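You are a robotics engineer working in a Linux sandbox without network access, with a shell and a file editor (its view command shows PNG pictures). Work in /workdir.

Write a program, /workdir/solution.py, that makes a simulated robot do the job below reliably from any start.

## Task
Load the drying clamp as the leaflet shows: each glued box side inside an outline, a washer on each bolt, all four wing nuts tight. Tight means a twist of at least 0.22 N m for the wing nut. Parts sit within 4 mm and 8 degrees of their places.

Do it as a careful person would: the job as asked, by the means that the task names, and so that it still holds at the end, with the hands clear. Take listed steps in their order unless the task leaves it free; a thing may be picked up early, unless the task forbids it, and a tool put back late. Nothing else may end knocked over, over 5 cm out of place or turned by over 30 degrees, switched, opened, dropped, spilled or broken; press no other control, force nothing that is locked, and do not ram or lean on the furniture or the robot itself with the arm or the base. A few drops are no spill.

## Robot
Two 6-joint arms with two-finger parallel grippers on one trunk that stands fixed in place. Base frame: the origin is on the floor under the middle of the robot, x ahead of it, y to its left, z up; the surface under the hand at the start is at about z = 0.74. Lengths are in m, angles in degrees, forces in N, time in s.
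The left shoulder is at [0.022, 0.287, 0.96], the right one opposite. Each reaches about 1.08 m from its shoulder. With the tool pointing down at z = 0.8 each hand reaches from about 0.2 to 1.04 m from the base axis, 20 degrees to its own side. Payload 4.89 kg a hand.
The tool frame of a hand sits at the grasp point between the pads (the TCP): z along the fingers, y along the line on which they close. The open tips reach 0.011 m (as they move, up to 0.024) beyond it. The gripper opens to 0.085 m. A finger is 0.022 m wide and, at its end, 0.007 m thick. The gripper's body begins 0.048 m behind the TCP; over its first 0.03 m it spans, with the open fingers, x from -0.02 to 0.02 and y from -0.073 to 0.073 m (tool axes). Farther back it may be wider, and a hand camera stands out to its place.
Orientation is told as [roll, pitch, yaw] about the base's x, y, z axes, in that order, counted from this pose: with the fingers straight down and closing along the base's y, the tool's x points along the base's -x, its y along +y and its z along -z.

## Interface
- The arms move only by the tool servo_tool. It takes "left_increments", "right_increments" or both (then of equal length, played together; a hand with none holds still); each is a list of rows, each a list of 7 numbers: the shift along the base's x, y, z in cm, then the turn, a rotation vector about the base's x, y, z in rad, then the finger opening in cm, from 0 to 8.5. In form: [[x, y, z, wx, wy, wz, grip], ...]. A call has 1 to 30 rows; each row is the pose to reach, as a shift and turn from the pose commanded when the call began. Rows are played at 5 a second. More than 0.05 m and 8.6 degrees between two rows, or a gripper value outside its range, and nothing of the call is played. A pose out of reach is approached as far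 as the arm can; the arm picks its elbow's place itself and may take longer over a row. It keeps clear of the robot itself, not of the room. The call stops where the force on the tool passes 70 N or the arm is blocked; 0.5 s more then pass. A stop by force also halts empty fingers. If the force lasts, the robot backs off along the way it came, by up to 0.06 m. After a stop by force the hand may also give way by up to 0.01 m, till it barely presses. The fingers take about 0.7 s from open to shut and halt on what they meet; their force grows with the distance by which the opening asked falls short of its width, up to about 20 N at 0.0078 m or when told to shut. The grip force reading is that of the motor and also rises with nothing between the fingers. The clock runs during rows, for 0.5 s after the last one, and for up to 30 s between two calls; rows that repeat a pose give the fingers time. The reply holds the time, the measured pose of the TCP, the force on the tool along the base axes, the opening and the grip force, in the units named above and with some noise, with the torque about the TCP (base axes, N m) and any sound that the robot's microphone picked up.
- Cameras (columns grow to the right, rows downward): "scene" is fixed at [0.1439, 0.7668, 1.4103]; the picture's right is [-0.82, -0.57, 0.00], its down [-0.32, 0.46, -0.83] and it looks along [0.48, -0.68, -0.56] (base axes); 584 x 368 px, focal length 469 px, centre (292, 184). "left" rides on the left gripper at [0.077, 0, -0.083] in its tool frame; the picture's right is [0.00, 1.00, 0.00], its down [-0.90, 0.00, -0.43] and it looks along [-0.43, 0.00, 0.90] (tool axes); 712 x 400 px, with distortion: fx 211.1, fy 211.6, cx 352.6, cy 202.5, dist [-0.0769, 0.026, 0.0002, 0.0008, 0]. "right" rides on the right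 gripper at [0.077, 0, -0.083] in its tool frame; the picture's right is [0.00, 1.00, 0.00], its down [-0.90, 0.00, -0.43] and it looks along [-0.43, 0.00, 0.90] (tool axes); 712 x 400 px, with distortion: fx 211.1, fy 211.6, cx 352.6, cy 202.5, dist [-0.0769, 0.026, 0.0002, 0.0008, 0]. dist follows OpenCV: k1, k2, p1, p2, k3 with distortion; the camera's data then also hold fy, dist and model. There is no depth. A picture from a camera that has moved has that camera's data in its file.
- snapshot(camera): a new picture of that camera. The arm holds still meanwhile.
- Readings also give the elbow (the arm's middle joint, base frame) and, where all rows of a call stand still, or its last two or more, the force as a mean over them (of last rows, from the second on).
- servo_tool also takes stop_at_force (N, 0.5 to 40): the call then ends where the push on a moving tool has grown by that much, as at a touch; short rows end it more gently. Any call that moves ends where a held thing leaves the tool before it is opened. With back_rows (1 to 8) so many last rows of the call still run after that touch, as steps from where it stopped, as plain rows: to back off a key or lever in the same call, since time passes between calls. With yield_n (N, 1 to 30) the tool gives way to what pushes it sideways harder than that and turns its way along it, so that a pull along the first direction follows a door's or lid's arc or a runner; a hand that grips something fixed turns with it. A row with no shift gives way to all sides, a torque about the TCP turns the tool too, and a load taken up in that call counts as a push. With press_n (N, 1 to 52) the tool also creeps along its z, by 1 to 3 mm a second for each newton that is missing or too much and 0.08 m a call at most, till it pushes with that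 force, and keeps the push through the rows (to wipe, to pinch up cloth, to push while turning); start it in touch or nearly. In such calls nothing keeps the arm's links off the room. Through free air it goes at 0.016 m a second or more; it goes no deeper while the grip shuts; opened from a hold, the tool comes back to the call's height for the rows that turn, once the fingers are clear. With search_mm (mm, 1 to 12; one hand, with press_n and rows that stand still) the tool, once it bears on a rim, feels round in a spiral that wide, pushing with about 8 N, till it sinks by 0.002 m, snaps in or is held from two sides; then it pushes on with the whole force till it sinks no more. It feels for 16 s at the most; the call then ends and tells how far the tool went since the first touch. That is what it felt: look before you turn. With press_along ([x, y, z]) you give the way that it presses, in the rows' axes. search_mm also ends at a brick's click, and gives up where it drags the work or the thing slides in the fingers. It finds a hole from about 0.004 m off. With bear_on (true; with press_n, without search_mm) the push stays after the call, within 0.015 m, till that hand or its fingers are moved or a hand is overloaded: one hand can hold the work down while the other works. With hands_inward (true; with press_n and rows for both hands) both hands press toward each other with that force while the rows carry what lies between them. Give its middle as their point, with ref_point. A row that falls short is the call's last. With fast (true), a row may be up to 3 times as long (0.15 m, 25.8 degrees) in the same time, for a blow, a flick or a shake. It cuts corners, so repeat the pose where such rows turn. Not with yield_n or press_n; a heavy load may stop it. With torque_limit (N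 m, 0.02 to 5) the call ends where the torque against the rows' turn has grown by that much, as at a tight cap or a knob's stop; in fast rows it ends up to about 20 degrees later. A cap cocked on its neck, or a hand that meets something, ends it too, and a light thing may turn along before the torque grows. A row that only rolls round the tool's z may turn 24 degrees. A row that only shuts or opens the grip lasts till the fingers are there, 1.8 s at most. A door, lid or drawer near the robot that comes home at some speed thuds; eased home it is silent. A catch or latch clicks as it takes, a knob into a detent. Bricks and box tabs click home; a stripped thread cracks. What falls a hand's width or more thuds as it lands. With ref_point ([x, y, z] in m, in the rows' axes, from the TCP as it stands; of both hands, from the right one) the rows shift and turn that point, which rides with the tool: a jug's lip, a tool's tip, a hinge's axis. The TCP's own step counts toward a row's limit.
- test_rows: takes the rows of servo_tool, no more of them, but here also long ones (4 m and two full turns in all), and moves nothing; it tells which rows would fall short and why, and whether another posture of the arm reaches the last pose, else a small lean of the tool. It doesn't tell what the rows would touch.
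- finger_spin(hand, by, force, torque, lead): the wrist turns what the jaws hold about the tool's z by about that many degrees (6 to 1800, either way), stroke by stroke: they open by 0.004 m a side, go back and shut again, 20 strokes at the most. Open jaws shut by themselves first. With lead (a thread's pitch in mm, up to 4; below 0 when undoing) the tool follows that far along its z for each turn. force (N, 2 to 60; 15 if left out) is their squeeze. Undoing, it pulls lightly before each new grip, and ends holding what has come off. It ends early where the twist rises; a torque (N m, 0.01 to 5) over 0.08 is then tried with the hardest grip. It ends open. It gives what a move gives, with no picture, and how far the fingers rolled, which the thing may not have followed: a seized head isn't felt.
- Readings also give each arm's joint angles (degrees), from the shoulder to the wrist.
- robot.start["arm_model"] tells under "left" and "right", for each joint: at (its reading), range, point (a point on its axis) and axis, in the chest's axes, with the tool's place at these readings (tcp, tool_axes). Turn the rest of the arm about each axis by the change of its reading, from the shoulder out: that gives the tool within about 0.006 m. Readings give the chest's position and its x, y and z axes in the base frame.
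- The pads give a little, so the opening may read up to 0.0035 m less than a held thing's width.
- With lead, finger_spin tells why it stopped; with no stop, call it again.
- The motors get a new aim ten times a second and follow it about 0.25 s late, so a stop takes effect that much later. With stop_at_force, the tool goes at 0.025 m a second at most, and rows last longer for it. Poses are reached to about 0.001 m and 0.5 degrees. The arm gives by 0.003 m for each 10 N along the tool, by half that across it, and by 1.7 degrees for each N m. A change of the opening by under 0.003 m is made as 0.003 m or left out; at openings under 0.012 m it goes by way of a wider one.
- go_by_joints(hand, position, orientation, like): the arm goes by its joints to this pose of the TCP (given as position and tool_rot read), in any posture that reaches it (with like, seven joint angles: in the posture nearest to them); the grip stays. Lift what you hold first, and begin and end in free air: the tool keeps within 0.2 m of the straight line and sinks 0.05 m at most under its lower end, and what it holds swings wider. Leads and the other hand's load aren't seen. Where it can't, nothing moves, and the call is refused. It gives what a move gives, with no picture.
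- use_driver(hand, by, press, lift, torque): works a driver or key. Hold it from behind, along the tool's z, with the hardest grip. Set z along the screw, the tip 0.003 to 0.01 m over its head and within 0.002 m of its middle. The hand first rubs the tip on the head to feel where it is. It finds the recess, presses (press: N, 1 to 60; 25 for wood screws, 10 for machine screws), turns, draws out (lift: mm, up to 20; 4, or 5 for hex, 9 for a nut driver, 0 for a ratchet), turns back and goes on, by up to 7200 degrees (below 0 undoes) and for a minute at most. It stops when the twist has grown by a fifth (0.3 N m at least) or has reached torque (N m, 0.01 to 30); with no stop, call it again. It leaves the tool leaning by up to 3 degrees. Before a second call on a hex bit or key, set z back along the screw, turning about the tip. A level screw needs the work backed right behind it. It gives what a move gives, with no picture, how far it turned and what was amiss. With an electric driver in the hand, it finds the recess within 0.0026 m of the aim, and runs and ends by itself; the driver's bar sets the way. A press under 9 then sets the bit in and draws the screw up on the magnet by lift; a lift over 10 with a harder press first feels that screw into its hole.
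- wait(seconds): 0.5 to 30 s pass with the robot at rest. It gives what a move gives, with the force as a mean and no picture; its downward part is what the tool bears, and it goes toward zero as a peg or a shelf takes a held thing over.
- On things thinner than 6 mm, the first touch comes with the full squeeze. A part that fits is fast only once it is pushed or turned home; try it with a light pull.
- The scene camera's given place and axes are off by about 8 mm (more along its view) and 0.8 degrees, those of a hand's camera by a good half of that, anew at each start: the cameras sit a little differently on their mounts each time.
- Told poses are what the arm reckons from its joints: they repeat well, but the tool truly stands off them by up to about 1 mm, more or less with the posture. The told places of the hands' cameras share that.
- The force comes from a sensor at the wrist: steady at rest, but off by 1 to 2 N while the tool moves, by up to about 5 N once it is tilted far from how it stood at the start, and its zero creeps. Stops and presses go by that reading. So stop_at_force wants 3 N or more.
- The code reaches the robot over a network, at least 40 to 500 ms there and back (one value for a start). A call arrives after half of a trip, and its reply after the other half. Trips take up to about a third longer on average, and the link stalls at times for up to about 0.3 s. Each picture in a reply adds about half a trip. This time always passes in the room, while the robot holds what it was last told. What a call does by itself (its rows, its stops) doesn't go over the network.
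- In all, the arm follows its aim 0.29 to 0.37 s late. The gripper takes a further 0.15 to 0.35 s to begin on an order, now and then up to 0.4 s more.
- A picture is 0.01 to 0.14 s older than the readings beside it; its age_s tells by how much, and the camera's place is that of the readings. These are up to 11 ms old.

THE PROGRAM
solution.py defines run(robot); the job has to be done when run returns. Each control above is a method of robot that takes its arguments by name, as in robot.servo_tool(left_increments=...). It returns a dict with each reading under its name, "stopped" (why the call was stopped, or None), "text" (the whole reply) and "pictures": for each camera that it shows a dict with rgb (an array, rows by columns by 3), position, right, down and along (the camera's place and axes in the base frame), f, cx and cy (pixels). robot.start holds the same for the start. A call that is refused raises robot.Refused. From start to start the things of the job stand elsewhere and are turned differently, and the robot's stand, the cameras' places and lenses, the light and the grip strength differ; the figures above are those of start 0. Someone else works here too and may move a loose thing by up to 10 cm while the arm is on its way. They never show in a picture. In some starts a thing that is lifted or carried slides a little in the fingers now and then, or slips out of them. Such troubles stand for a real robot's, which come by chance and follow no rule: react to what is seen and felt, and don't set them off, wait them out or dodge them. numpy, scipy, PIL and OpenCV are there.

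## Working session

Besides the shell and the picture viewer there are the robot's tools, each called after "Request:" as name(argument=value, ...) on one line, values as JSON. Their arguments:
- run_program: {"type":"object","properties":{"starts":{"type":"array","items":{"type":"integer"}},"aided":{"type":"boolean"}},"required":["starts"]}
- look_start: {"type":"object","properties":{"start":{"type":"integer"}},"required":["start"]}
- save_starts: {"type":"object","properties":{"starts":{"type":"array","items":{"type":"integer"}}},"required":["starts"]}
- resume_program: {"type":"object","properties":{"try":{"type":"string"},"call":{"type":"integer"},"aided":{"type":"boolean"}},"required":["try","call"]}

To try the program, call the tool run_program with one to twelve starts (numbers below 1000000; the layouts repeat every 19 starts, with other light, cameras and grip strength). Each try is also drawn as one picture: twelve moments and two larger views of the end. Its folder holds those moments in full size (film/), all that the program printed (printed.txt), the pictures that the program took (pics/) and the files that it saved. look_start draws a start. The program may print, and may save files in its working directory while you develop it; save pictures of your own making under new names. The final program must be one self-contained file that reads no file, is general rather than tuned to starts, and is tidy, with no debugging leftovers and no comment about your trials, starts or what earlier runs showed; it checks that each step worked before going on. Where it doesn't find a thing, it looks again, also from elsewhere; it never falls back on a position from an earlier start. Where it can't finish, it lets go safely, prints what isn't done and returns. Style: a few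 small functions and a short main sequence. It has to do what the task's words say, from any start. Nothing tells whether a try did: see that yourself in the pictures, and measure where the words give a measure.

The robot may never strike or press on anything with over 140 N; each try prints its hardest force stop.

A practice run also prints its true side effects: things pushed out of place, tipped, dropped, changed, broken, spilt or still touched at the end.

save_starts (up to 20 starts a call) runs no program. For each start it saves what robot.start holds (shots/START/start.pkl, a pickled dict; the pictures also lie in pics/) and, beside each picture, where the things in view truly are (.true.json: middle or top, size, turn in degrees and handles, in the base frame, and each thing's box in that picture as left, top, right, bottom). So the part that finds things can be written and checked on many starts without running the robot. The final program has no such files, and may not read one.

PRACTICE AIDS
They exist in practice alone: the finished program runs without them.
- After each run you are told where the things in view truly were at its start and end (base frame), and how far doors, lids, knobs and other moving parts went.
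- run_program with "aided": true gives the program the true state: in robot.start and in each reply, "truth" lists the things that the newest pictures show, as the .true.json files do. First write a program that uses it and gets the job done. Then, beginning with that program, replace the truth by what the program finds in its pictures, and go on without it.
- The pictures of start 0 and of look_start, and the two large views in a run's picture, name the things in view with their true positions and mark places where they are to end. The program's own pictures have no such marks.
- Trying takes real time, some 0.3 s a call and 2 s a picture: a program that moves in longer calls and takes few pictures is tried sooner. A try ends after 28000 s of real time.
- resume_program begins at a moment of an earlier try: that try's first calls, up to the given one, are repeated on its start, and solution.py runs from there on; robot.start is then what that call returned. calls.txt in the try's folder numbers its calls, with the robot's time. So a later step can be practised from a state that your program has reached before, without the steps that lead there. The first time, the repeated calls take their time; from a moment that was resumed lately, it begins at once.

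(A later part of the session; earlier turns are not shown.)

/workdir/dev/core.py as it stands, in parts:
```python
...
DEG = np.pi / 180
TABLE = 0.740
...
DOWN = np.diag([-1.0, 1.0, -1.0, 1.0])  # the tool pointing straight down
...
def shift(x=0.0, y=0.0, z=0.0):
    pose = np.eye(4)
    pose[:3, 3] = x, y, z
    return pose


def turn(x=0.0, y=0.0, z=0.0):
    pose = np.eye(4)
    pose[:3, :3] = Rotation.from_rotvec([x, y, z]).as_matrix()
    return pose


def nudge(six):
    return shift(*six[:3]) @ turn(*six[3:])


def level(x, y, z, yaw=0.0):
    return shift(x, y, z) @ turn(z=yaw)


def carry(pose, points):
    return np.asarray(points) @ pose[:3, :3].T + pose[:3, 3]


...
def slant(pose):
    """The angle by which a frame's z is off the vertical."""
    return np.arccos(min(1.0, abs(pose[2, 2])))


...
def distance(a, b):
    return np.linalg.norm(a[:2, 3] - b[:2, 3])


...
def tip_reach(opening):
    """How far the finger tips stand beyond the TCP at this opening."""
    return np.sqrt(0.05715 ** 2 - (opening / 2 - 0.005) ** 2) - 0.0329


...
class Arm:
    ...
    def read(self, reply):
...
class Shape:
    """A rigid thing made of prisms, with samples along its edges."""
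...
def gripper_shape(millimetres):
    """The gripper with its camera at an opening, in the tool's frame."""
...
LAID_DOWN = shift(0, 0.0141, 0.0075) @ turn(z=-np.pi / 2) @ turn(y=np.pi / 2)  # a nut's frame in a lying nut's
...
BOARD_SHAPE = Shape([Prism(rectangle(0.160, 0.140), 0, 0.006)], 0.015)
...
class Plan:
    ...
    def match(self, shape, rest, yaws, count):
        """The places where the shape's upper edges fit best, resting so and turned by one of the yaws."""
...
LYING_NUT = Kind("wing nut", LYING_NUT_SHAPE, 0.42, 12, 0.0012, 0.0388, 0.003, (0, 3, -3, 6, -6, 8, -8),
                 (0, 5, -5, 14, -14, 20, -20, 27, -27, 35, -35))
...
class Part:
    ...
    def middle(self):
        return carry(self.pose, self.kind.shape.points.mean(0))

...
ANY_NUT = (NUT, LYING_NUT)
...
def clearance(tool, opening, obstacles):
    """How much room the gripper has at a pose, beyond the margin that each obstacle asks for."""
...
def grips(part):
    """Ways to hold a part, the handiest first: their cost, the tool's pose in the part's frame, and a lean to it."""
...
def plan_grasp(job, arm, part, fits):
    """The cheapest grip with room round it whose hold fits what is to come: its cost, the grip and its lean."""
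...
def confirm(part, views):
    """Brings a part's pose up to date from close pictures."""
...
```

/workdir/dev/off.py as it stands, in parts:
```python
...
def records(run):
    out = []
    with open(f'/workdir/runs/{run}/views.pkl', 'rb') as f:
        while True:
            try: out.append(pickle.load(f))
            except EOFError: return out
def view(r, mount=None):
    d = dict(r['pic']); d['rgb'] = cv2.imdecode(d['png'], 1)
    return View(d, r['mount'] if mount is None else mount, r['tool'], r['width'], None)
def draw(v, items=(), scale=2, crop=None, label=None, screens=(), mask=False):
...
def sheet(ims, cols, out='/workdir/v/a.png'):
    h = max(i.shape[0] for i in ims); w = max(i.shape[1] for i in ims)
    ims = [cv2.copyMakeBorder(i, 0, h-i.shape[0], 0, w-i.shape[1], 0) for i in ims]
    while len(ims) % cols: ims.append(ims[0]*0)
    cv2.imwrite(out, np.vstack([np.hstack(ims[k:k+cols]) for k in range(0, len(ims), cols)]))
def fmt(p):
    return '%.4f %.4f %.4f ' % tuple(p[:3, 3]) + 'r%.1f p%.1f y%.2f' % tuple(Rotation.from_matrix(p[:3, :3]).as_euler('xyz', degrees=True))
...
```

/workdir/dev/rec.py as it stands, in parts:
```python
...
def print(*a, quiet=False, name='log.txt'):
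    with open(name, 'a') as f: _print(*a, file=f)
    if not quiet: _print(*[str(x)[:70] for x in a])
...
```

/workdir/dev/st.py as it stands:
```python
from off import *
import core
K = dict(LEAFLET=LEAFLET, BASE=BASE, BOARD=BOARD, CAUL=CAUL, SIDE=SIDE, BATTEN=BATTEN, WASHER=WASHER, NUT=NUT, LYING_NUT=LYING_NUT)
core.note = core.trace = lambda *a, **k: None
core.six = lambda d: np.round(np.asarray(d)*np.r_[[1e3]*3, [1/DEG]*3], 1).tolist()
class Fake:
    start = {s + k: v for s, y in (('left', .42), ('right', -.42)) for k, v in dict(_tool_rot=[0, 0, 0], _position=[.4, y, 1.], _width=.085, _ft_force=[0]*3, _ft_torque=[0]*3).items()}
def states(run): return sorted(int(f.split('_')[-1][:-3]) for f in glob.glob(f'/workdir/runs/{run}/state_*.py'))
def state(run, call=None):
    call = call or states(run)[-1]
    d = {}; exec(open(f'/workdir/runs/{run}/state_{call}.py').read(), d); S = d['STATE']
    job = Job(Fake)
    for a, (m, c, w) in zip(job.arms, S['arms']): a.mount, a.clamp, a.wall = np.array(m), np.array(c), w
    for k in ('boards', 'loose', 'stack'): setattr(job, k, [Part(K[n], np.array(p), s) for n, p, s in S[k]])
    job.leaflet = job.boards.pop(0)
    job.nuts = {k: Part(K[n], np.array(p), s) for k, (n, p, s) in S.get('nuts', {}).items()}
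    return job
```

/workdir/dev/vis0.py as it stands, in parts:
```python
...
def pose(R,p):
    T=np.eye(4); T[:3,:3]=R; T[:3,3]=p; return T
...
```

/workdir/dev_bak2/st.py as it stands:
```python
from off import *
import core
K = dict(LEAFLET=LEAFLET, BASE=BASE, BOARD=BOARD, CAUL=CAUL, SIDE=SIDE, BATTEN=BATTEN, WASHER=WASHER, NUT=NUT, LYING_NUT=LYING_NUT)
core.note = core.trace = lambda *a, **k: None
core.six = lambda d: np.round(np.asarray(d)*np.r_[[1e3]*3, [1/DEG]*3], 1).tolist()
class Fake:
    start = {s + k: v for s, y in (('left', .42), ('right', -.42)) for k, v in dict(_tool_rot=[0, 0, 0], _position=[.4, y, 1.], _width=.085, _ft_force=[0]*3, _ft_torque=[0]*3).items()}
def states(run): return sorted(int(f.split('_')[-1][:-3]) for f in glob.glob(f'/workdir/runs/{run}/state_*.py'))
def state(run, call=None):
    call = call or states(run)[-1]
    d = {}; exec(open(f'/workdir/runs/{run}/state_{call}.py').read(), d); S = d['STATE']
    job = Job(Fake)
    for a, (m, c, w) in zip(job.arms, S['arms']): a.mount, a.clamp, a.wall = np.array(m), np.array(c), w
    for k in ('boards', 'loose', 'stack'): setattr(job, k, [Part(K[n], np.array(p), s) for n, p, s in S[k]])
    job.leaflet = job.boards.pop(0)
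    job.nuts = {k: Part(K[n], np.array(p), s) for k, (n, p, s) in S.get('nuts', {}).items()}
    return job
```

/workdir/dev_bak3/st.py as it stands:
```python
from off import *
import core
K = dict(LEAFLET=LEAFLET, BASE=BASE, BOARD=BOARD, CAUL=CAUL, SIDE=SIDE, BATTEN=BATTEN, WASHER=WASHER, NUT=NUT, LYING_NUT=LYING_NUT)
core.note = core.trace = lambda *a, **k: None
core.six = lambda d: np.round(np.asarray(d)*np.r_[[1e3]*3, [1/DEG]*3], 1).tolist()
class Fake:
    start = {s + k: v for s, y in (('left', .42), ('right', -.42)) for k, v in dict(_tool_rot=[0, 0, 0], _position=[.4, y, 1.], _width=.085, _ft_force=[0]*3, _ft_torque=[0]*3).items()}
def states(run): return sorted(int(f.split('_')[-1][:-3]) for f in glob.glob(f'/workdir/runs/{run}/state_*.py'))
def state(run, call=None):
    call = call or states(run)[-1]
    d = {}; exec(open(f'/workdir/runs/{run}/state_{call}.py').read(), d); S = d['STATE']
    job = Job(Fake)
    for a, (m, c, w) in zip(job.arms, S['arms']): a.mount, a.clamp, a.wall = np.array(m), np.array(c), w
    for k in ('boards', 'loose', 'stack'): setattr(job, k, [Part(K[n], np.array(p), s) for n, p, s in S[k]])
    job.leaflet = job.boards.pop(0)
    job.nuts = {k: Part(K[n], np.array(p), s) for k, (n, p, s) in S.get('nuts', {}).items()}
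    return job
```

```bash
cd /workdir/runs; grep -h "stood" 019_start*/log.txt | awk '{print $4, $5}' | sort | uniq -c | sort -k2 -n | awk '{printf "%s/%s ", $2, $3} END {print ""}'; echo; grep -h -A1 "stood" 020_start*/log.txt | grep -v "^--" | paste - - | awk '{ if ($4 > 30) print $3, $4, $5, $11, $15}' | tr '\n' ';'; echo; cd ../dev; cat > t35.py <<'EOF'
from st import *
job=state('020_start49', 476); arm=job.arms[0]
g=gripper_shape(52)
grip=grips(Part(LYING_NUT,np.eye(4)))[0][1]
for dy,dz,rx in ((0,0,0),(-1.5,.7,-4.4),(-2.9,1.2,-7.5),(0,0,-5),(0,0,5),(2,0,0),(-2,0,0)):
    held=Part(LYING_NUT,np.linalg.inv(grip)@nudge([0,dy/1e3,dz/1e3,rx*DEG,0,0]))
    axis=(held.pose@LAID_DOWN)[:3,2]; print(dy,dz,rx)
    for pitch in (58,62,66,70,74):
        tool=level(.45,.2,TABLE,75*DEG)@turn(y=pitch*DEG)@DOWN
        pts=carry(tool@held.pose,held.kind.shape.points); tool=shift(z=TABLE-pts[:,2].min())@tool
        print('   ',pitch,'tilt %.0f'%(np.arccos(tool[2,:3]@axis)/DEG),[round(float(carry(tool,np.vstack([p.top,p.bottom]))[:,2].min()-TABLE)*1e3,1) for p in g.prisms[::2]+g.prisms[7:8]], 'tcp %.1f'%((tool[2,3]-TABLE)*1e3))
EOF
python3 t35.py
```

```text
2.0/88.13 2.0/88.588 2.0/88.987 2.0/89.097 6.0/88.551 6.0/89.215 6.0/89.219 62.0/19.241 70.0/12.237 70.0/13.424 70.0/14.09 70.0/14.712 70.0/14.79 70.0/15.027 70.0/16.076 70.0/16.612 70.0/16.663 70.0/17.889 70.0/19.017 70.0/19.544 70.0/19.724 70.0/19.752 

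1.851 62.0 20.691 [(True, 0.6)];0.789 62.0 22.861 [(True, 0.62)];-0.704 62.0 21.999 [(True, 0.61)];0.099 62.0 22.784 [(True, 0.58)];1.931 62.0 22.839 [(True, 0.6)];1.602 62.0 22.456 [(True, 0.6)];0.916 62.0 21.862 [(True, 0.59)];-0.37 62.0 19.411 [(True, 0.47)];0.929 66.0 19.195 [(True, 0.45)];1.075 62.0 21.369 [(True, 0.58)];3.167 62.0 21.501 [(True, 0.6)];1.318 62.0 21.962 [(True, 0.63)];1.843 62.0 21.471 [(True, 0.48)];2.821 62.0 21.978 [(True, 0.51)];2.325 62.0 21.322 [(True, 0.54)];0.082 62.0 23.123 [(True, 0.59)];1.939 62.0 21.893 [(True, 0.57)];0.134 62.0 21.973 [(True, 0.56)];1.89 62.0 22.199 [(True, 0.56)];2.511 62.0 10.83 [(True, 0.58)];2.589 62.0 12.158 [(True, 0.56)];0.207 62.0 22.324 [(True, 0.57)];1.207 62.0 22.579 [(True, 0.54)];0.582 62.0 10.706 [(True, 0.59)];1.091 66.0 20.896 [(True, 0.56)];0.26 66.0 18.411 [(True, 0.55)];-0.855 62.0 22.941 [(True, 0.57)];
0 0 0
    58 tilt 32 [5.4, 13.4, 17.4, 24.1, 97.6, 17.1] tcp 25.5
    62 tilt 28 [5.2, 12.3, 14.6, 17.9, 93.6, 9.4] tcp 24.4
    66 tilt 24 [5.0, 11.1, 11.8, 11.6, 89.1, 1.6] tcp 23.3
    70 tilt 20 [4.7, 9.9, 8.9, 5.2, 84.2, -6.2] tcp 22.0
    74 tilt 16 [4.4, 8.6, 6.0, -1.2, 78.9, -13.9] tcp 20.6
-1.5 0.7 -4.4
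    58 tilt 28 [4.3, 12.3, 16.3, 23.0, 96.5, 16.0] tcp 24.4
    62 tilt 24 [4.0, 11.1, 13.5, 16.7, 92.4, 8.2] tcp 23.2
    66 tilt 20 [3.7, 9.8, 10.5, 10.3, 87.8, 0.3] tcp 22.0
    70 tilt 16 [3.4, 8.5, 7.6, 3.9, 82.9, -7.5] tcp 20.7
    74 tilt 12 [3.0, 7.2, 4.6, -2.5, 77.5, -15.3] tcp 19.2
-2.9 1.2 -7.5
    58 tilt 24 [3.2, 11.1, 15.2, 21.8, 95.3, 14.9] tcp 23.3
    62 tilt 20 [2.8, 9.9, 12.3, 15.5, 91.2, 7.0] tcp 22.1
    66 tilt 16 [2.5, 8.6, 9.3, 9.1, 86.6, -0.9] tcp 20.8
    70 tilt 13 [2.1, 7.2, 6.3, 2.6, 81.6, -8.8] tcp 19.3
    74 tilt 9 [1.7, 5.8, 3.2, -3.9, 76.1, -16.7] tcp 17.8
0 0 -5
    58 tilt 27 [6.0, 14.0, 18.0, 24.7, 98.2, 17.7] tcp 26.1
    62 tilt 23 [5.7, 12.8, 15.2, 18.4, 94.1, 9.9] tcp 25.0
    66 tilt 19 [5.4, 11.5, 12.2, 12.0, 89.5, 2.0] tcp 23.7
    70 tilt 15 [5.1, 10.2, 9.3, 5.6, 84.6, -5.8] tcp 22.3
    74 tilt 11 [4.7, 8.8, 6.3, -0.9, 79.2, -13.7] tcp 20.9
0 0 5
    58 tilt 37 [4.7, 12.7, 16.7, 23.4, 96.9, 16.4] tcp 24.8
    62 tilt 33 [4.6, 11.6, 14.0, 17.3, 92.9, 8.8] tcp 23.8
    66 tilt 29 [4.4, 10.5, 11.3, 11.0, 88.6, 1.1] tcp 22.7
    70 tilt 25 [4.3, 9.4, 8.5, 4.8, 83.7, -6.6] tcp 21.5
    74 tilt 21 [4.1, 8.2, 5.6, -1.5, 78.5, -14.3] tcp 20.2
2 0 0
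    58 tilt 32 [7.1, 15.1, 19.1, 25.8, 99.3, 18.8] tcp 27.2
    62 tilt 28 [7.0, 14.0, 16.4, 19.6, 95.3, 11.1] tcp 26.2
    66 tilt 24 [6.8, 12.9, 13.6, 13.4, 90.9, 3.4] tcp 25.1
    70 tilt 20 [6.6, 11.7, 10.8, 7.1, 86.1, -4.3] tcp 23.9
    74 tilt 16 [6.4, 10.5, 7.9, 0.8, 80.8, -12.0] tcp 22.5
-2 0 0
    58 tilt 32 [3.7, 11.7, 15.7, 22.4, 95.9, 15.4] tcp 23.8
    62 tilt 28 [3.5, 10.5, 12.9, 16.1, 91.8, 7.6] tcp 22.7
    66 tilt 24 [3.2, 9.3, 10.0, 9.8, 87.3, -0.2] tcp 21.4
    70 tilt 20 [2.8, 8.0, 7.0, 3.3, 82.3, -8.1] tcp 20.1
    74 tilt 16 [2.5, 6.6, 4.1, -3.1, 77.0, -15.9] tcp 18.7
```

```bash
cd /workdir/runs; grep -h -A1 "stood" 019_start*/log.txt | grep -v "^--" | paste - - | awk '{ if ($4 > 30) print $3, $4, $5, $6, $7, $8, $11, $15}'; for s in 58 59 50; do echo == $s; awk '/stack 15 0/{f=1} f' 020_start$s/log.txt | grep -v "stroke\|clamp\|on bolt\|touch\|searched\|it sank" | cut -c1-150 > /tmp/l$s; done; head -64 /tmp/l58
```

```text
1.727 62.0 19.241 [-1.6, -0.8, 2.2] [(True, 0.56)]
1.036 70.0 16.076 [-1.8, -1.0, 2.0] [(True, 0.6)]
3.222 70.0 13.424 [0.6, 0.5, 0.4] [(True, 0.52)]
1.814 70.0 12.237 [-2.8, 1.3, 15.2] [(True, 0.49)]
1.046 70.0 17.889 [0.3, 0.8, 0.6] [(True, 0.49)]
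0.744 70.0 15.027 [0.2, -1.0, -2.1] [(True, 0.54)]
2.435 70.0 14.79 [0.2, -0.1, -1.8] [(True, 0.53)]
0.436 70.0 16.612 [-0.3, -0.8, -2.1] [(True, 0.53)]
0.617 70.0 14.09 [-0.7, 0.9, 1.0] [(True, 0.62)]
0.805 70.0 19.752 [-0.3, 1.1, -0.3] [(True, 0.55)]
0.624 70.0 19.017 [0.1, 0.3, 0.8] [(True, 0.6)]
3.16 70.0 19.544 [0.6, 1.5, -0.4] [(True, 0.61)]
0.486 70.0 19.724 [2.1, 2.6, -0.2] [(True, 0.52)]
1.547 70.0 14.712 [2.4, 1.6, 0.1] [(True, 0.55)]
2.189 70.0 16.663 [2.4, 2.4, 1.1] [(True, 0.56)]
== 58
== 59
== 50
--- saved at call 455 stack 15 0
#104 plan left wing nut [0.632, 0.22, 0.746] [4.6] 0
#105 confirm wing nut 0.552 0.552 1.0 [-0.4, 0.2, 0.2, -1.5, 2.1, 0.0] 0.746
#106 confirm wing nut 0.5 0.463 1.0 [0.4, 0.0, 1.1, -1.4, -0.0, 0.2] 0.747
#106 picked wing nut short -0.773 width 4.0 [-1.1, -0.4, 0.6]
--- saved at call 500 stack 15 1
#109 plan left wing nut [0.621, 0.171, 0.747] [0.4, 25.8] 0
#110 confirm wing nut 0.514 0.514 1.0 [-0.1, 0.4, 1.2, 5.6, -0.3, -0.0] 0.748
#111 confirm wing nut 0.504 0.515 1.0 [-0.2, -0.5, -0.6, -2.8, -0.9, 0.5] 0.747
#111 picked wing nut short 0.033 width 38.8 [-1.1, -0.3, 0.9]
#112 hold wing nut [0.71, 0.69, 0.67, 0.71] 0.962 [-0.4, -1.6, 0.5, -2.5, 0.6, -1.2] 38.8
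#112 stood 1.043 2.0 89.649 [-1.1, -0.8, 1.0]
#114 stands [(False, [0.443, 0.21, 0.74], 0.73)] [0.444, 0.213, 0.748]
#114 plan left wing nut [0.443, 0.21, 0.74] [25.8, 1.6] 0
#115 confirm wing nut 0.794 0.794 1.0 [-0.4, 0.4, 0.4, 0.4, 2.0, -0.6] 0.741
#116 confirm wing nut 0.652 0.553 1.0 [0.5, -0.6, -0.4, -2.9, -3.0, -0.6] 0.74
#116 picked wing nut short 0.213 width 38.8 [-0.7, -0.3, 0.7]
#117 hold wing nut [0.43, 0.43, 0.41, 0.7] 0.914 [-1.4, -3.6, 1.7, -17.1, 0.5, -1.4] 38.8
#117 stood 2.511 62.0 10.83 [-2.8, -0.5, 1.0]
#119 stands [(True, [0.444, 0.213, 0.74], 0.58)] [0.444, 0.213, 0.75]
#119 plan left wing nut [0.444, 0.213, 0.74] [4.6] 0
#120 confirm wing nut 0.648 0.648 1.0 [-0.4, 0.0, 1.2, -0.3, 0.9, -0.1] 0.741
#121 confirm wing nut 0.563 0.484 1.0 [0.2, 0.1, -0.1, -0.7, 0.3, 0.1] 0.741
#121 picked wing nut short -0.236 width 4.0 [-0.7, -0.6, 0.2]
--- saved at call 587 stack 15 2
#124 plan left wing nut [0.513, 0.284, 0.74] [25.8] 5
#125 confirm wing nut 0.651 0.651 1.0 [0.1, -1.2, 0.6, -4.3, 12.9, 1.9] 0.741
#126 confirm wing nut 0.607 0.568 1.0 [-2.2, 0.0, 3.5, -1.9, 3.4, 0.1] 0.744
   [call 602 stopped: stopped in row 1 (left hand): the held thing left the tool; the commanded pose is now the measured one]
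#126 picked wing nut short 3.736 width 27.2 [0.1, -1.4, 0.1]
Mishap: the fingers missed a wing nut.
#131 found wing nut [0.509, 0.285, 0.741] -164 17 0.591 True
#131 found wing nut [0.574, 0.118, 0.739] 86 26 0.56 True
#133 plan left wing nut [0.574, 0.118, 0.739] [49.1, 30.2] 20
#134 confirm wing nut 0.708 0.708 1.0 [0.1, 1.0, 0.7, 0.2, 0.2, 0.3] 0.74
#135 confirm wing nut 0.707 0.709 1.0 [0.1, 0.4, 0.4, 0.2, -0.5, 0.1] 0.74
#135 picked wing nut short 0.127 width 24.8 [-0.4, -1.1, 9.1]
Mishap: the fingers missed a wing nut.
#140 found wing nut [0.508, 0.286, 0.741] -164 18 0.613 True
#140 found wing nut [0.575, 0.118, 0.738] 88 26 0.576 True
#142 plan left wing nut [0.508, 0.286, 0.741] [52.0, 61.3] 5
#143 confirm wing nut 0.682 0.682 1.0 [0.3, 1.4, -0.5, 5.1, -0.8, -0.8] 0.741
#144 confirm wing nut 0.572 0.503 1.0 [-0.9, -0.2, 0.4, -0.8, 1.6, 1.1] 0.741
#144 picked wing nut short -0.219 width 38.8 [-0.2, -1.0, -0.2]
#145 hold wing nut [0.78, 0.78, 0.75, 0.78] 0.962 [0.9, -0.4, 0.6, -5.2, 0.4, 0.4] 38.8
#145 stood 0.52 2.0 88.011 [-0.2, -0.6, 0.0]
#147 stands [(False, [0.441, 0.209, 0.74], 0.75)] [0.444, 0.213, 0.748]
#147 plan left wing nut [0.441, 0.209, 0.74] [61.3, 1.6] 0
#148 confirm wing nut 0.796 0.796 1.0 [0.0, 0.4, -0.1, 2.1, 0.3, -0.3] 0.74
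#149 confirm wing nut 0.622 0.539 1.0 [-0.3, -1.1, 0.2, -5.6, 0.7, 0.4] 0.74
#149 picked wing nut short 0.082 width 38.8 [-0.7, -0.4, 0.4]
#150 hold wing nut [0.71, 0.7, 0.63, 0.7] 0.947 [-1.1, -0.8, 1.4, -3.0, -0.1, -0.8] 38.8
#150 stood 1.182 2.0 89.132 [-0.6, -0.3, 0.0]
#152 stands [(False, [0.443, 0.209, 0.74], 0.75)] [0.444, 0.213, 0.748]
#152 plan left wing nut [0.443, 0.209, 0.74] [61.3, 1.6] 0
#153 confirm wing nut 0.745 0.745 1.0 [0.6, 0.6, -0.5, 0.3, -3.9, -1.0] 0.739
#154 confirm wing nut 0.636 0.56 1.0 [-1.1, -0.3, 0.3, -2.3, 4.8, 0.1] 0.74
#154 picked wing nut short 0.164 width 38.8 [-0.4, -0.5, 0.3]
#155 hold wing nut [0.39, 0.39, 0.36, 0.62] 0.914 [-1.6, -4.0, 2.6, -16.1, 1.1, -2.3] 38.8
#155 stood 2.589 62.0 12.158 [-2.5, -0.7, 0.9]
#157 stands [(True, [0.445, 0.213, 0.742], 0.56)] [0.444, 0.213, 0.75]
#157 plan left wing nut [0.445, 0.213, 0.742] [4.6] 0
#158 confirm wing nut 0.621 0.621 1.0 [0.1, 0.2, 0.5, -0.2, 0.6, 0.7] 0.742
#159 confirm wing nut 0.573 0.532 1.0 [-0.0, 0.1, -0.4, -0.7, -0.0, 0.2] 0.742
```

```bash
sed -n '65,140p' /tmp/l58 | grep -v "found" | cut -c1-130; echo ==59; grep -v "found" /tmp/l59 | awk '/stack 15 3/{f=1} f' | head -40; echo; grep -n -B4 -A3 "left the tool" /tmp/l59 | head -30; echo ==50; grep -B5 "missed\|not where" /tmp/l50
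```

```text
#159 picked wing nut short -0.203 width 4.0 [-0.8, -0.3, 0.0]
--- saved at call 753 stack 15 3
#162 plan left wing nut [0.575, 0.118, 0.738] [61.3] 27
#163 confirm wing nut 0.702 0.702 1.0 [0.5, 1.0, 0.5, 0.5, -0.6, -0.4] 0.739
#164 confirm wing nut 0.696 0.692 1.0 [-0.1, 0.4, 0.4, 0.2, 0.7, -0.3] 0.74
   [call 768 stopped: stopped in row 4 (left hand): the held thing left the tool; the commanded pose is now the measured one]
#164 picked wing nut short -0.145 width 36.8 [-0.5, 0.1, 1.2]
#165 hold wing nut [0.08, 0.09, 0.09, 0.08] 0.614 [0.1, 3.3, -2.1, -3.3, 0.1, -0.1] 26.4
Mishap: the wing nut is not seen in the fingers.
#172 plan left wing nut [0.576, 0.119, 0.738] [61.6] 27
#173 confirm wing nut 0.713 0.713 1.0 [-0.1, 1.5, 0.1, 1.7, -0.0, 0.4] 0.739
#174 confirm wing nut 0.701 0.695 1.0 [-0.0, 0.6, 0.8, 0.0, 0.3, -0.3] 0.74
#174 picked wing nut short 0.258 width 24.4 [-0.2, -0.5, 9.0]
Mishap: the fingers missed a wing nut.
#181 plan left wing nut [0.576, 0.118, 0.738] [92.4] 14
#182 confirm wing nut 0.713 0.713 1.0 [0.2, 1.0, 1.5, -0.7, -0.1, 0.3] 0.74
#183 confirm wing nut 0.653 0.624 1.0 [-0.5, -0.2, -1.0, 1.1, 1.3, -0.3] 0.739
   [call 823 stopped: stopped in row 4 (left hand): the held thing left the tool; the commanded pose is now the measured one]
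#183 picked wing nut short 0.41 width 26.8 [-0.1, 0.2, 0.4]
Mishap: the fingers missed a wing nut.
#190 plan left wing nut [0.576, 0.117, 0.738] [122.1] 27
#191 confirm wing nut 0.717 0.717 1.0 [0.1, 0.4, 1.0, -3.5, 0.7, -0.5] 0.739
#192 confirm wing nut 0.762 0.813 1.0 [-0.3, 0.1, 0.2, 0.3, 0.7, -0.2] 0.74
#192 picked wing nut short 0.275 width 25.2 [-1.7, -0.3, 12.5]
Mishap: the fingers missed a wing nut.
#199 plan left wing nut [0.576, 0.116, 0.739] [153.5] 14
#200 confirm wing nut 0.725 0.725 1.0 [-0.0, 0.7, 0.6, -0.0, 0.1, 0.8] 0.739
#201 confirm wing nut 0.729 0.746 1.0 [0.1, 0.5, 0.8, -0.3, 0.2, 0.1] 0.74
#201 picked wing nut short 0.493 width 27.6 [-0.4, -0.7, 3.5]
Mishap: the fingers missed a wing nut.
#208 plan left wing nut [0.578, 0.12, 0.739] [178.2] 27
#209 confirm wing nut 0.721 0.721 1.0 [0.2, 0.4, 0.5, -1.9, 0.9, -1.0] 0.739
#210 confirm wing nut 0.705 0.701 1.0 [0.3, 0.2, -0.1, 1.0, -0.6, 0.1] 0.739
#210 picked wing nut short 0.373 width 31.2 [0.8, 0.1, 10.0]
Mishap: the fingers missed a wing nut.
#217 plan left wing nut [0.578, 0.119, 0.738] [212.9] 20
#218 confirm wing nut 0.719 0.719 1.0 [0.2, 0.4, 0.8, -2.1, 0.9, -0.4] 0.739
#219 confirm wing nut 0.697 0.695 1.0 [0.2, 0.2, -0.0, 0.5, -0.0, -0.2] 0.739
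   [call 933 stopped: stopped in row 2 (left hand): the held thing left the tool; the commanded pose is now the measured one]
#219 picked wing nut short -0.007 width 27.2 [-0.6, -0.4, 0.4]
Mishap: the fingers missed a wing nut.
#226 plan left wing nut [0.578, 0.119, 0.738] [243.4] 27
#227 confirm wing nut 0.702 0.702 1.0 [0.1, 0.6, 1.0, -2.2, -0.4, 0.5] 0.739
#228 confirm wing nut 0.757 0.825 1.0 [-0.3, -0.1, -0.2, 0.6, 0.9, -0.6] 0.739
#228 picked wing nut short 0.544 width 24.4 [-0.6, -1.1, 10.0]
Mishap: the fingers missed a wing nut.
Not done, as the fingers missed a wing nut: 15 of 15 parts are loaded, 3 of 4 wing nuts are on, and these aren't known to be tight
==59
--- saved at call 1064 stack 15 3
#246 plan left wing nut [0.59, 0.117, 0.738] [29.3] 5
#247 confirm wing nut 0.681 0.681 1.0 [-0.5, -0.1, 1.2, -2.2, 1.0, -0.8] 0.739
#248 confirm wing nut 0.649 0.626 1.0 [-0.2, -0.1, -1.2, 1.6, -0.0, 0.8] 0.738
#248 picked wing nut short 1.516 width 27.3 [1.2, 2.1, 1.8]
Mishap: the fingers missed a wing nut.
#255 plan left wing nut [0.586, 0.12, 0.738] [56.7] 27
#256 confirm wing nut 0.69 0.69 1.0 [-0.3, -0.5, 0.5, -2.1, 1.5, -0.6] 0.739
#257 confirm wing nut 0.696 0.709 1.0 [0.1, -0.0, -0.5, 0.7, -0.2, 0.4] 0.738
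#257 picked wing nut short 0.159 width 27.3 [0.4, 1.8, 12.0]
Mishap: the fingers missed a wing nut.
#264 plan left wing nut [0.587, 0.12, 0.738] [92.3] 27
#265 confirm wing nut 0.659 0.659 1.0 [-0.2, -0.0, 1.1, -3.2, 0.7, 0.8] 0.739
#266 confirm wing nut 0.73 0.817 1.0 [-0.1, -0.4, -0.4, -0.6, 0.6, -0.2] 0.738
   [call 1136 stopped: stopped in row 2 (left hand): the held thing left the tool; the commanded pose is now the measured one]
#266 picked wing nut short 0.385 width 26.5 [1.1, -0.6, -1.3]
Mishap: the fingers missed a wing nut.
#273 plan left wing nut [0.587, 0.12, 0.739] [115.0] 5
#274 confirm wing nut 0.675 0.675 1.0 [-0.3, -0.7, 0.5, -3.6, 0.4, -0.9] 0.739
#275 confirm wing nut 0.619 0.574 1.0 [-0.4, -0.0, -0.9, 1.1, 1.4, -0.2] 0.738
#275 picked wing nut short 2.368 width 26.5 [-0.2, 2.1, 1.2]
Mishap: the fingers missed a wing nut.
#282 plan left wing nut [0.586, 0.118, 0.738] [153.4] 20
#283 confirm wing nut 0.718 0.718 1.0 [0.4, -0.0, 1.2, -1.7, -0.2, 1.5] 0.739
#284 confirm wing nut 0.718 0.725 1.0 [-0.2, 0.5, 0.5, 0.0, 0.8, -0.9] 0.739
#284 picked wing nut short 0.263 width 23.0 [0.6, 0.0, 4.9]
Mishap: the fingers missed a wing nut.
#291 plan left wing nut [0.587, 0.119, 0.738] [180.2] 5
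#292 confirm wing nut 0.672 0.672 1.0 [-0.1, 0.4, 0.7, -0.5, 0.6, 0.4] 0.739
#293 confirm wing nut 0.674 0.694 1.0 [-0.2, 0.3, 0.7, 1.4, 1.6, -1.3] 0.74
#293 picked wing nut short 0.085 width 27.3 [1.6, 1.4, 1.4]
Mishap: the fingers missed a wing nut.
#300 plan left wing nut [0.585, 0.119, 0.738] [210.9] 35
#301 confirm wing nut 0.673 0.673 1.0 [-0.2, -0.0, 1.0, -3.4, 1.1, -0.1] 0.739
#302 confirm wing nut 0.663 0.681 1.0 [-0.0, 0.1, -0.6, 1.8, 0.7, -0.8] 0.739
#302 picked wing nut short 0.226 width 25.7 [-1.4, 1.1, 12.8]
Mishap: the fingers missed a wing nut.
#309 plan left wing nut [0.585, 0.118, 0.738] [235.6] 5
#310 confirm wing nut 0.661 0.661 1.0 [-0.2, -0.1, 1.4, -4.0, 0.6, 0.0] 0.739
#311 confirm wing nut 0.622 0.585 1.0 [-0.2, 0.0, -1.1, 1.4, 0.3, 0.2] 0.738

41-#137 plan left wing nut [0.649, 0.161, 0.746] [26.1, 8.0] 0
42-#138 confirm wing nut 0.549 0.549 1.0 [-0.0, -0.3, 0.9, -1.1, -0.8, 0.3] 0.747
43-#139 confirm wing nut 0.546 0.577 1.0 [-0.1, -0.4, 0.1, -0.5, -0.2, 0.0] 0.747
44-#139 picked wing nut short 0.126 width 38.6 [-0.1, 0.1, -0.4]
45:   [call 653 stopped: stopped in row 7 (left hand): the held thing left the tool; the commanded pose is now the measured one]
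46:Mishap: the left arm was stopped: stopped in row 7 (left hand): the held thing left the tool; the commanded pose is now the measured one.
47-#144 found wing nut [0.596, 0.152, 0.743] -60 41 0.592 True
48-#155 plan left wing nut [0.596, 0.152, 0.743] [11.9] 5
49-#156 confirm wing nut 0.582 0.582 1.0 [-0.1, 0.0, 0.5, -2.0, -0.9, -0.6] 0.744
--
164-#262 found wing nut [0.587, 0.12, 0.738] 121 28 0.581 True
165-#264 plan left wing nut [0.587, 0.12, 0.738] [92.3] 27
166-#265 confirm wing nut 0.659 0.659 1.0 [-0.2, -0.0, 1.1, -3.2, 0.7, 0.8] 0.739
167-#266 confirm wing nut 0.73 0.817 1.0 [-0.1, -0.4, -0.4, -0.6, 0.6, -0.2] 0.738
168:   [call 1136 stopped: stopped in row 2 (left hand): the held thing left the tool; the commanded pose is now the measured one]
169-#266 picked wing nut short 0.385 width 26.5 [1.1, -0.6, -1.3]
170-Mishap: the fingers missed a wing nut.
171-#271 found wing nut [0.587, 0.12, 0.739] 121 28 0.549 True
==50
#105 stood 0.308 6.0 88.345 [0.0, -1.0, 1.8]
#107 stands [(False, [0.545, 0.216, 0.739], 0.68)] [0.546, 0.221, 0.748]
#107 plan left wing nut [0.545, 0.216, 0.739] [1.8, 2.5, 43.7, 1.5] 0
#108 confirm wing nut 0.767 0.767 1.0 [-0.2, 0.2, -0.0, 0.9, 3.3, -1.0] 0.739
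#109 confirm wing nut 0.397 0.083 1.0 [0.2, 0.0, 0.2, 0.2, -0.1, -0.4] 0.74
Mishap: a wing nut is not where it was.
--
#141 stands [(False, [0.545, 0.22, 0.739], 0.72)] [0.546, 0.221, 0.748]
#141 plan left wing nut [0.668, 0.121, 0.738] [30.3, 34.0] 5
#142 confirm wing nut 0.701 0.701 1.0 [0.5, 0.1, 0.7, -2.0, 1.2, -1.1] 0.739
#143 confirm wing nut 0.64 0.583 1.0 [-0.2, 0.4, 0.0, 1.8, 0.5, 0.3] 0.739
#143 picked wing nut short 0.143 width 27.8 [2.3, -2.4, 2.1]
Mishap: the fingers missed a wing nut.
```

```bash
cd /workdir/dev; cat t27.py; cat t4.py
```

```text
from st import *
ims = []
for run, n, k in (('019_start42', 116, 15), ('019_start48', 129, 15)):
    job = state(run, states(run)[k]); R = records(run); arm = job.arms[0]
    print([ (fmt(b.pose), round(b.support, 2)) for b in job.boards])
    v = view(R[n-1]); v0 = view(R[n-2])
    part = min([p for p in job.loose if p.kind in ANY_NUT], key=lambda p: distance(p.pose, v.tool))
    plan = plan_grasp(job, arm, part, lambda held: standing_pose(job, arm, held, arm) is not None)
    print(fmt(part.pose), plan[0])
    confirm(part, [v0]); confirm(part, [v0, v]); print(fmt(part.pose))
    t = part.pose @ plan[1] @ plan[2]; print('tool', fmt(t @ DOWN), 'tips z', carry(t, gripper_shape(47).points)[:, 2].min(), 'room', clearance(t, .047, job.boards))
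    g = Shape(gripper_shape(47).prisms[:2], .002)
    for vv in (v0, v):
        ims.append(draw(vv, [(Shape(BOARD_SHAPE.prisms, .003), b.pose, (0, 255, 255)) for b in job.boards[:1]] + [(part.kind.shape, part.pose), (g, t, (255, 0, 0))], scale=4, crop=(part.middle(), 85)))
sheet(ims, 2)
from off import *
# usage: t4.py RUN i,j,k [scale] [cols]   (indices as in the notes: #n = record n-1)
run=sys.argv[1]; idx=[int(x)-1 for x in sys.argv[2].split(',')]
recs=records(run)
ims=[draw(view(recs[i]),scale=float(sys.argv[3]) if len(sys.argv)>3 else 1,label=f"#{i+1} {recs[i]['side']} {recs[i]['tag']}") for i in idx]
sheet(ims,int(sys.argv[4]) if len(sys.argv)>4 else 2)
```

```bash
cd /workdir/dev; cat > t36.py <<'EOF'
from st import *
ims = []
for run, n, call in (('020_start58', 164, 753), ('020_start59', 248, 1064), ('020_start50', 143, None)):
    job = state(run, call); R = records(run); arm = job.arms[0]
    v = view(R[n-1]); v0 = view(R[n-2])
    part = min([p for p in job.loose if p.kind in ANY_NUT], key=lambda p: distance(p.pose, v.tool))
    job.loose.remove(part)
    plan = plan_grasp(job, arm, part, lambda held: True)
    print(fmt(part.pose), plan[0], (plan[1]@shift(z=tip_reach(.0388)))[:3,3].round(4), slant(plan[1])/DEG)
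    confirm(part, [v0]); confirm(part, [v0, v]); print(fmt(part.pose))
    t = part.pose @ plan[1] @ plan[2]; print('tool', fmt(t @ DOWN), 'tips z', carry(t, gripper_shape(47).points)[:, 2].min(), 'room', clearance(t, .047, job.boards))
    g = Shape(gripper_shape(47).prisms[:2], .002)
    for vv in (v0, v):
        ims.append(draw(vv, [(Shape(BOARD_SHAPE.prisms, .003), b.pose, (0, 255, 255)) for b in job.boards[:1]] + [(part.kind.shape, part.pose), (g, t, (255, 0, 0))], scale=4, crop=(part.middle(), 60)))
sheet([ims[k] for k in (0,2,4,1,3,5)], 3)
EOF
python3 t36.py
```

```text
0.5750 0.1177 0.7383 r25.8 p-0.6 y88.09 30.265929639618122 [0.    0.006 0.006] 20.00000000000001
0.5741 0.1181 0.7397 r26.5 p-0.2 y87.54
tool 0.5739 0.1180 0.7701 r0.2 p6.5 y-2.44 tips z 0.7476642697744602 room 0.0013117469528078967
0.5900 0.1168 0.7382 r26.2 p-0.2 y117.42 29.30728539539614 [0.    0.008 0.006] 4.999999999999918
0.5905 0.1164 0.7382 r25.6 p0.7 y117.86
tool 0.5937 0.1172 0.7680 r-2.2 p-20.6 y-152.42 tips z 0.7433288917421306 room -0.000968361632960651
0.6683 0.1205 0.7381 r25.8 p-1.0 y97.78 30.272134133149475 [0.    0.008 0.006] 4.999999999999918
0.6681 0.1207 0.7389 r25.7 p0.9 y97.70
tool 0.6716 0.1193 0.7687 r-5.1 p-20.7 y-172.63 tips z 0.7427888961024052 room 0.000340974006929679
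```

View /workdir/v/a.png

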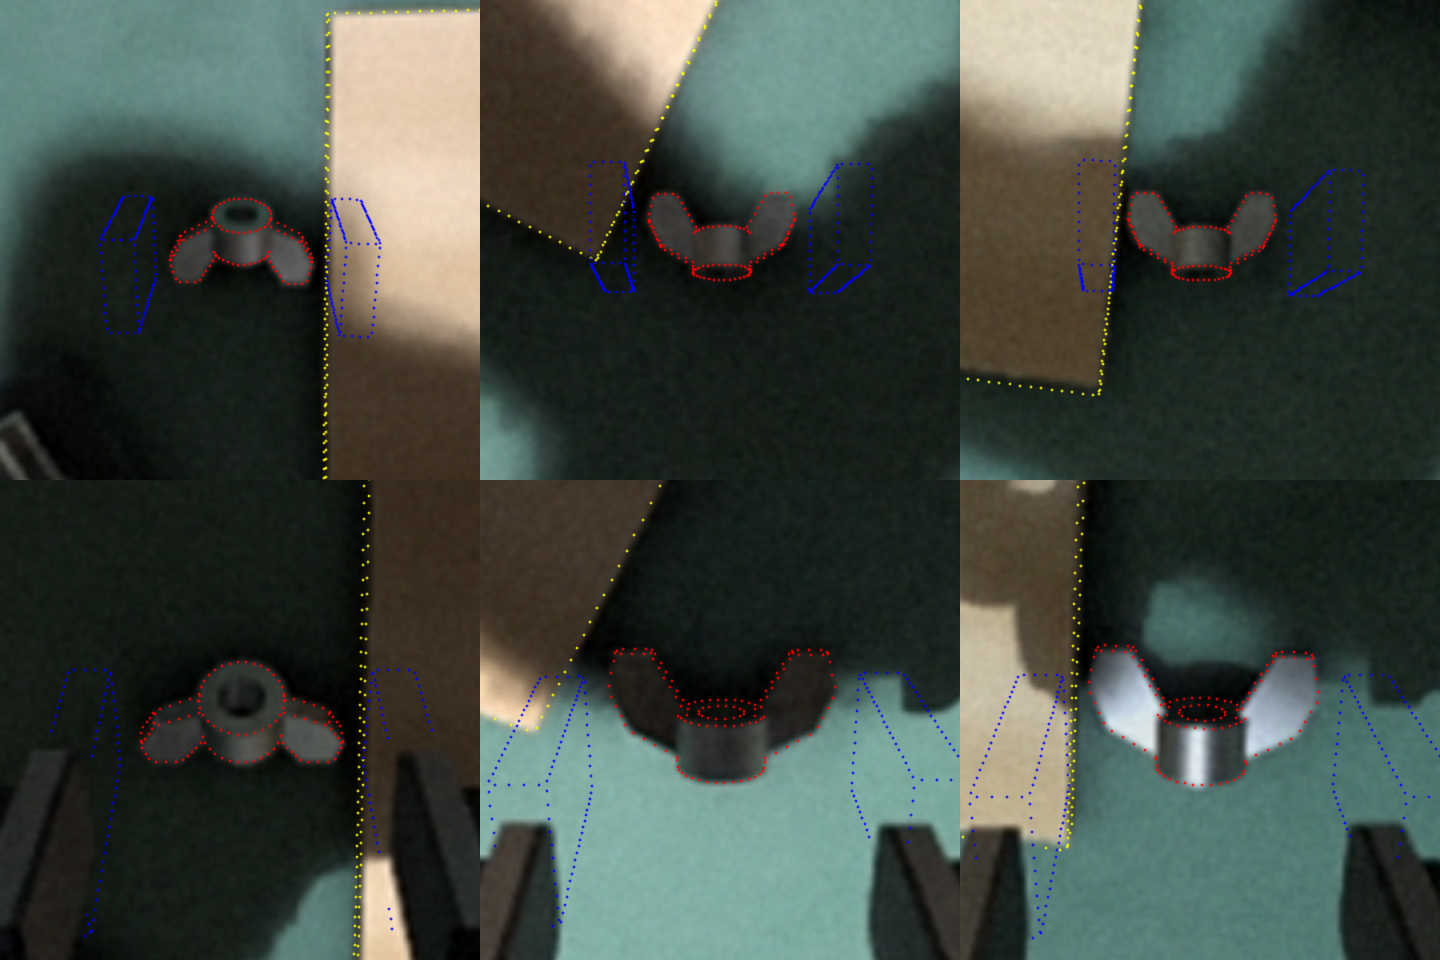

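```bash
cd /workdir/dev; cat > t37.py <<'EOF'
import glob,re,collections
for f in sorted(glob.glob('../runs/020_start*/log.txt')):
    L=open(f).read().split('\n'); out=[]
    for i,l in enumerate(L):
        m=re.match(r'#(\d+) plan (\w+) wing nut \[(.*?)\] \[(.*?)\] (\d+)',l)
        if m:
            c=min(map(float,m[4].split(','))); nxt=' '.join(L[i+1:i+7]).split(' plan ')[0]
            w=re.search(r'short (\S+) width (\S+)',nxt); h=re.search(r'hold wing nut \[(.*?)\] \S+ \[(.*?)\]',nxt)
            if c>6.5 or 'Mishap' in nxt.replace('Mishap: no wing nut stays',''): out.append('#%s c%.0f p%s w%s %s%s'%(m[1],c,m[5],w and w[2],'hold['+','.join(h[2].split(', ')[1:4])+']' if h else '',' MISHAP' if 'Mishap' in nxt.replace('Mishap: no wing nut stays','') else ''))
    print(f[14:21],'; '.join(out[:12]))
EOF
python3 t37.py; grep -B8 -A4 "not where" ../runs/020_start53/log.txt | cut -c1-150 | head -60
```

```text
art49/l #171 c8 p5 w39.1 hold[-0.1,0.2,-1.5]; #311 c8 p0 w38.9 hold[-0.3,-0.4,0.7]
art50/l #107 c2 p0 wNone  MISHAP; #121 c35 p0 w4.1 ; #131 c36 p0 w4.1 ; #141 c30 p5 w27.8  MISHAP; #150 c33 p0 w38.9 hold[-1.2,1.1,-3.1]; #155 c35 p0 w38.9 hold[-1.9,1.6,-5.3]; #160 c35 p0 w38.9 hold[-1.0,1.4,-4.6]; #165 c35 p0 w38.9 hold[-0.9,0.5,-3.1]; #177 c35 p0 w38.9 hold[-1.7,1.7,-6.1]; #182 c35 p0 w38.9 hold[-1.4,1.1,-3.7]; #187 c35 p0 w38.9 hold[-1.6,1.3,-3.5]; #192 c35 p0 w38.9 hold[-1.3,0.8,-3.7]
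art51/l 
art52/l #257 c13 p0 w38.9 hold[0.7,-0.4,-1.0]
art53/l #104 c22 p0 w4.1 ; #109 c40 p0 wNone  MISHAP; #117 c75 p0 wNone  MISHAP; #125 c86 p0 w4.1 ; #135 c25 p0 w4.1 ; #140 c16 p0 wNone  MISHAP; #148 c36 p0 w38.8 hold[-1.1,1.6,-4.9]; #153 c34 p0 w4.1 
art54/l #109 c11 p0 w38.9 hold[-2.3,1.4,-6.1]; #146 c11 p0 w38.9 hold[-2.3,1.5,-6.4]; #156 c17 p0 w38.9 hold[-0.5,1.4,-2.9]
art55/l #119 c19 p0 w4.0 ; #124 c23 p27 w38.8 hold[0.6,0.4,-1.9]; #129 c8 p5 w38.8 hold[-0.0,0.2,-1.1]; #161 c8 p0 w4.0 
art56/l 
art57/l #97 c30 p0 w4.2 ; #122 c14 p0 w38.8 hold[3.3,0.1,8.0]
art58/l #124 c26 p5 w27.2  MISHAP; #133 c30 p20 w24.8  MISHAP; #142 c52 p5 w38.8 hold[-0.4,0.6,-5.2]; #162 c61 p27 w36.8 hold[3.3,-2.1,-3.3] MISHAP; #172 c62 p27 w24.4  MISHAP; #181 c92 p14 w26.8  MISHAP; #190 c122 p27 w25.2  MISHAP; #199 c154 p14 w27.6  MISHAP; #208 c178 p27 w31.2  MISHAP; #217 c213 p20 w27.2  MISHAP; #226 c243 p27 w24.4  MISHAP
art59/l #105 c10 p0 w3.9 ; #137 c8 p0 w38.6  MISHAP; #155 c12 p5 w38.6 hold[0.3,0.5,1.1]; #165 c8 p5 w38.6 hold[0.8,-0.6,0.3]; #197 c8 p0 w38.6 hold[-1.2,0.8,-3.9]; #246 c29 p5 w27.3  MISHAP; #255 c57 p27 w27.3  MISHAP; #264 c92 p27 w26.5  MISHAP; #273 c115 p5 w26.5  MISHAP; #282 c153 p20 w23.0  MISHAP; #291 c180 p5 w27.3  MISHAP; #300 c211 p35 w25.7  MISHAP
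art60/l #153 c7 p0 w38.9 hold[-1.8,1.3,-5.5]; #163 c9 p0 w38.9 hold[-2.7,3.5,0.2]; #168 c8 p5 w38.9 hold[-0.0,0.5,-0.8]
#107 stroke False 180 4.1 [47.5, 51.6, 76.4] [-3.5, 1.6, 0.5] 0.06
#107 stroke False 180 4.1 [48.7, 52.7, 75.8] [0.8, -0.4, 0.8] 0.04
#107 stroke False 180 4.1 [49.3, 52.9, 75.2] [-1.0, -0.4, 1.2] 0.02
--- saved at call 508 stack 15 1
#109 clamp 0.612 0.63 [-0.0, 0.2] -0.3
#109 on bolt? [0.21, 0.22, 0.2, 0.17, 0.19, 0.19, 0.23, 0.2, 0.16] [0.894, -5.595, 2.965] 123.669
#109 plan left wing nut [0.61, 0.221, 0.746] [39.5] 0
#110 confirm wing nut 0.346 0.346 1.0 [0.7, -0.4, 0.4, 0.5, -0.8, 0.1] 0.746
Mishap: a wing nut is not where it was.
#115 found wing nut [0.691, 0.178, 0.746] 32 1 0.546 True
#115 found wing nut [0.64, 0.173, 0.746] -95 7 0.442 True
#115 found wing nut [0.61, 0.22, 0.745] 90 1 0.439 False
#117 clamp 0.617 0.632 [0.2, -0.1] -0.3
#117 on bolt? [0.21, 0.22, 0.22, 0.21, 0.17, 0.2, 0.27, 0.21, 0.19] [-0.508, -5.158, 6.18] 130.876
#117 plan left wing nut [0.61, 0.22, 0.745] [75.0] 0
#118 confirm wing nut 0.335 0.335 1.0 [0.8, -0.4, 0.4, 0.3, -1.7, 0.3] 0.745
Mishap: a wing nut is not where it was.
#123 found wing nut [0.639, 0.173, 0.746] -96 1 0.541 True
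#123 found wing nut [0.61, 0.221, 0.746] 91 1 0.49 False
#123 found wing nut [0.691, 0.177, 0.746] 33 1 0.485 True
#125 clamp 0.612 0.624 [0.3, 0.1] -0.3
--
#138 stroke False 179 4.1 [-47.3, 52.0, 76.4] [1.3, 2.0, 0.9] 0.04
#138 stroke False 181 4.1 [-47.5, 50.9, 75.8] [5.3, 4.4, 1.0] 0.07
#138 stroke False 179 4.1 [-48.1, 50.8, 75.2] [2.2, 2.0, 0.7] 0.02
--- saved at call 650 stack 15 3
#140 clamp 0.554 0.963 [0.2, 0.1] -0.2
#140 on bolt? [0.14, 0.15, 0.17, 0.17, 0.18, 0.17, 0.18, 0.16, 0.15] [-2.344, -3.643, 5.158] 134.085
#140 plan left wing nut [0.691, 0.177, 0.746] [16.4] 0
#141 confirm wing nut 0.358 0.358 1.0 [0.6, -0.4, 0.5, 0.9, 0.3, -1.3] 0.747
Mishap: a wing nut is not where it was.
#146 found wing nut [0.691, 0.178, 0.746] 31 2 0.583 True
#148 clamp 0.556 0.962 [0.3, 0.2] -0.2
#148 on bolt? [0.16, 0.15, 0.2, 0.18, 0.17, 0.16, 0.18, 0.18, 0.17] [-1.958, -3.371, 5.449] 26.853
#148 plan left wing nut [0.691, 0.178, 0.746] [36.0] 0
```

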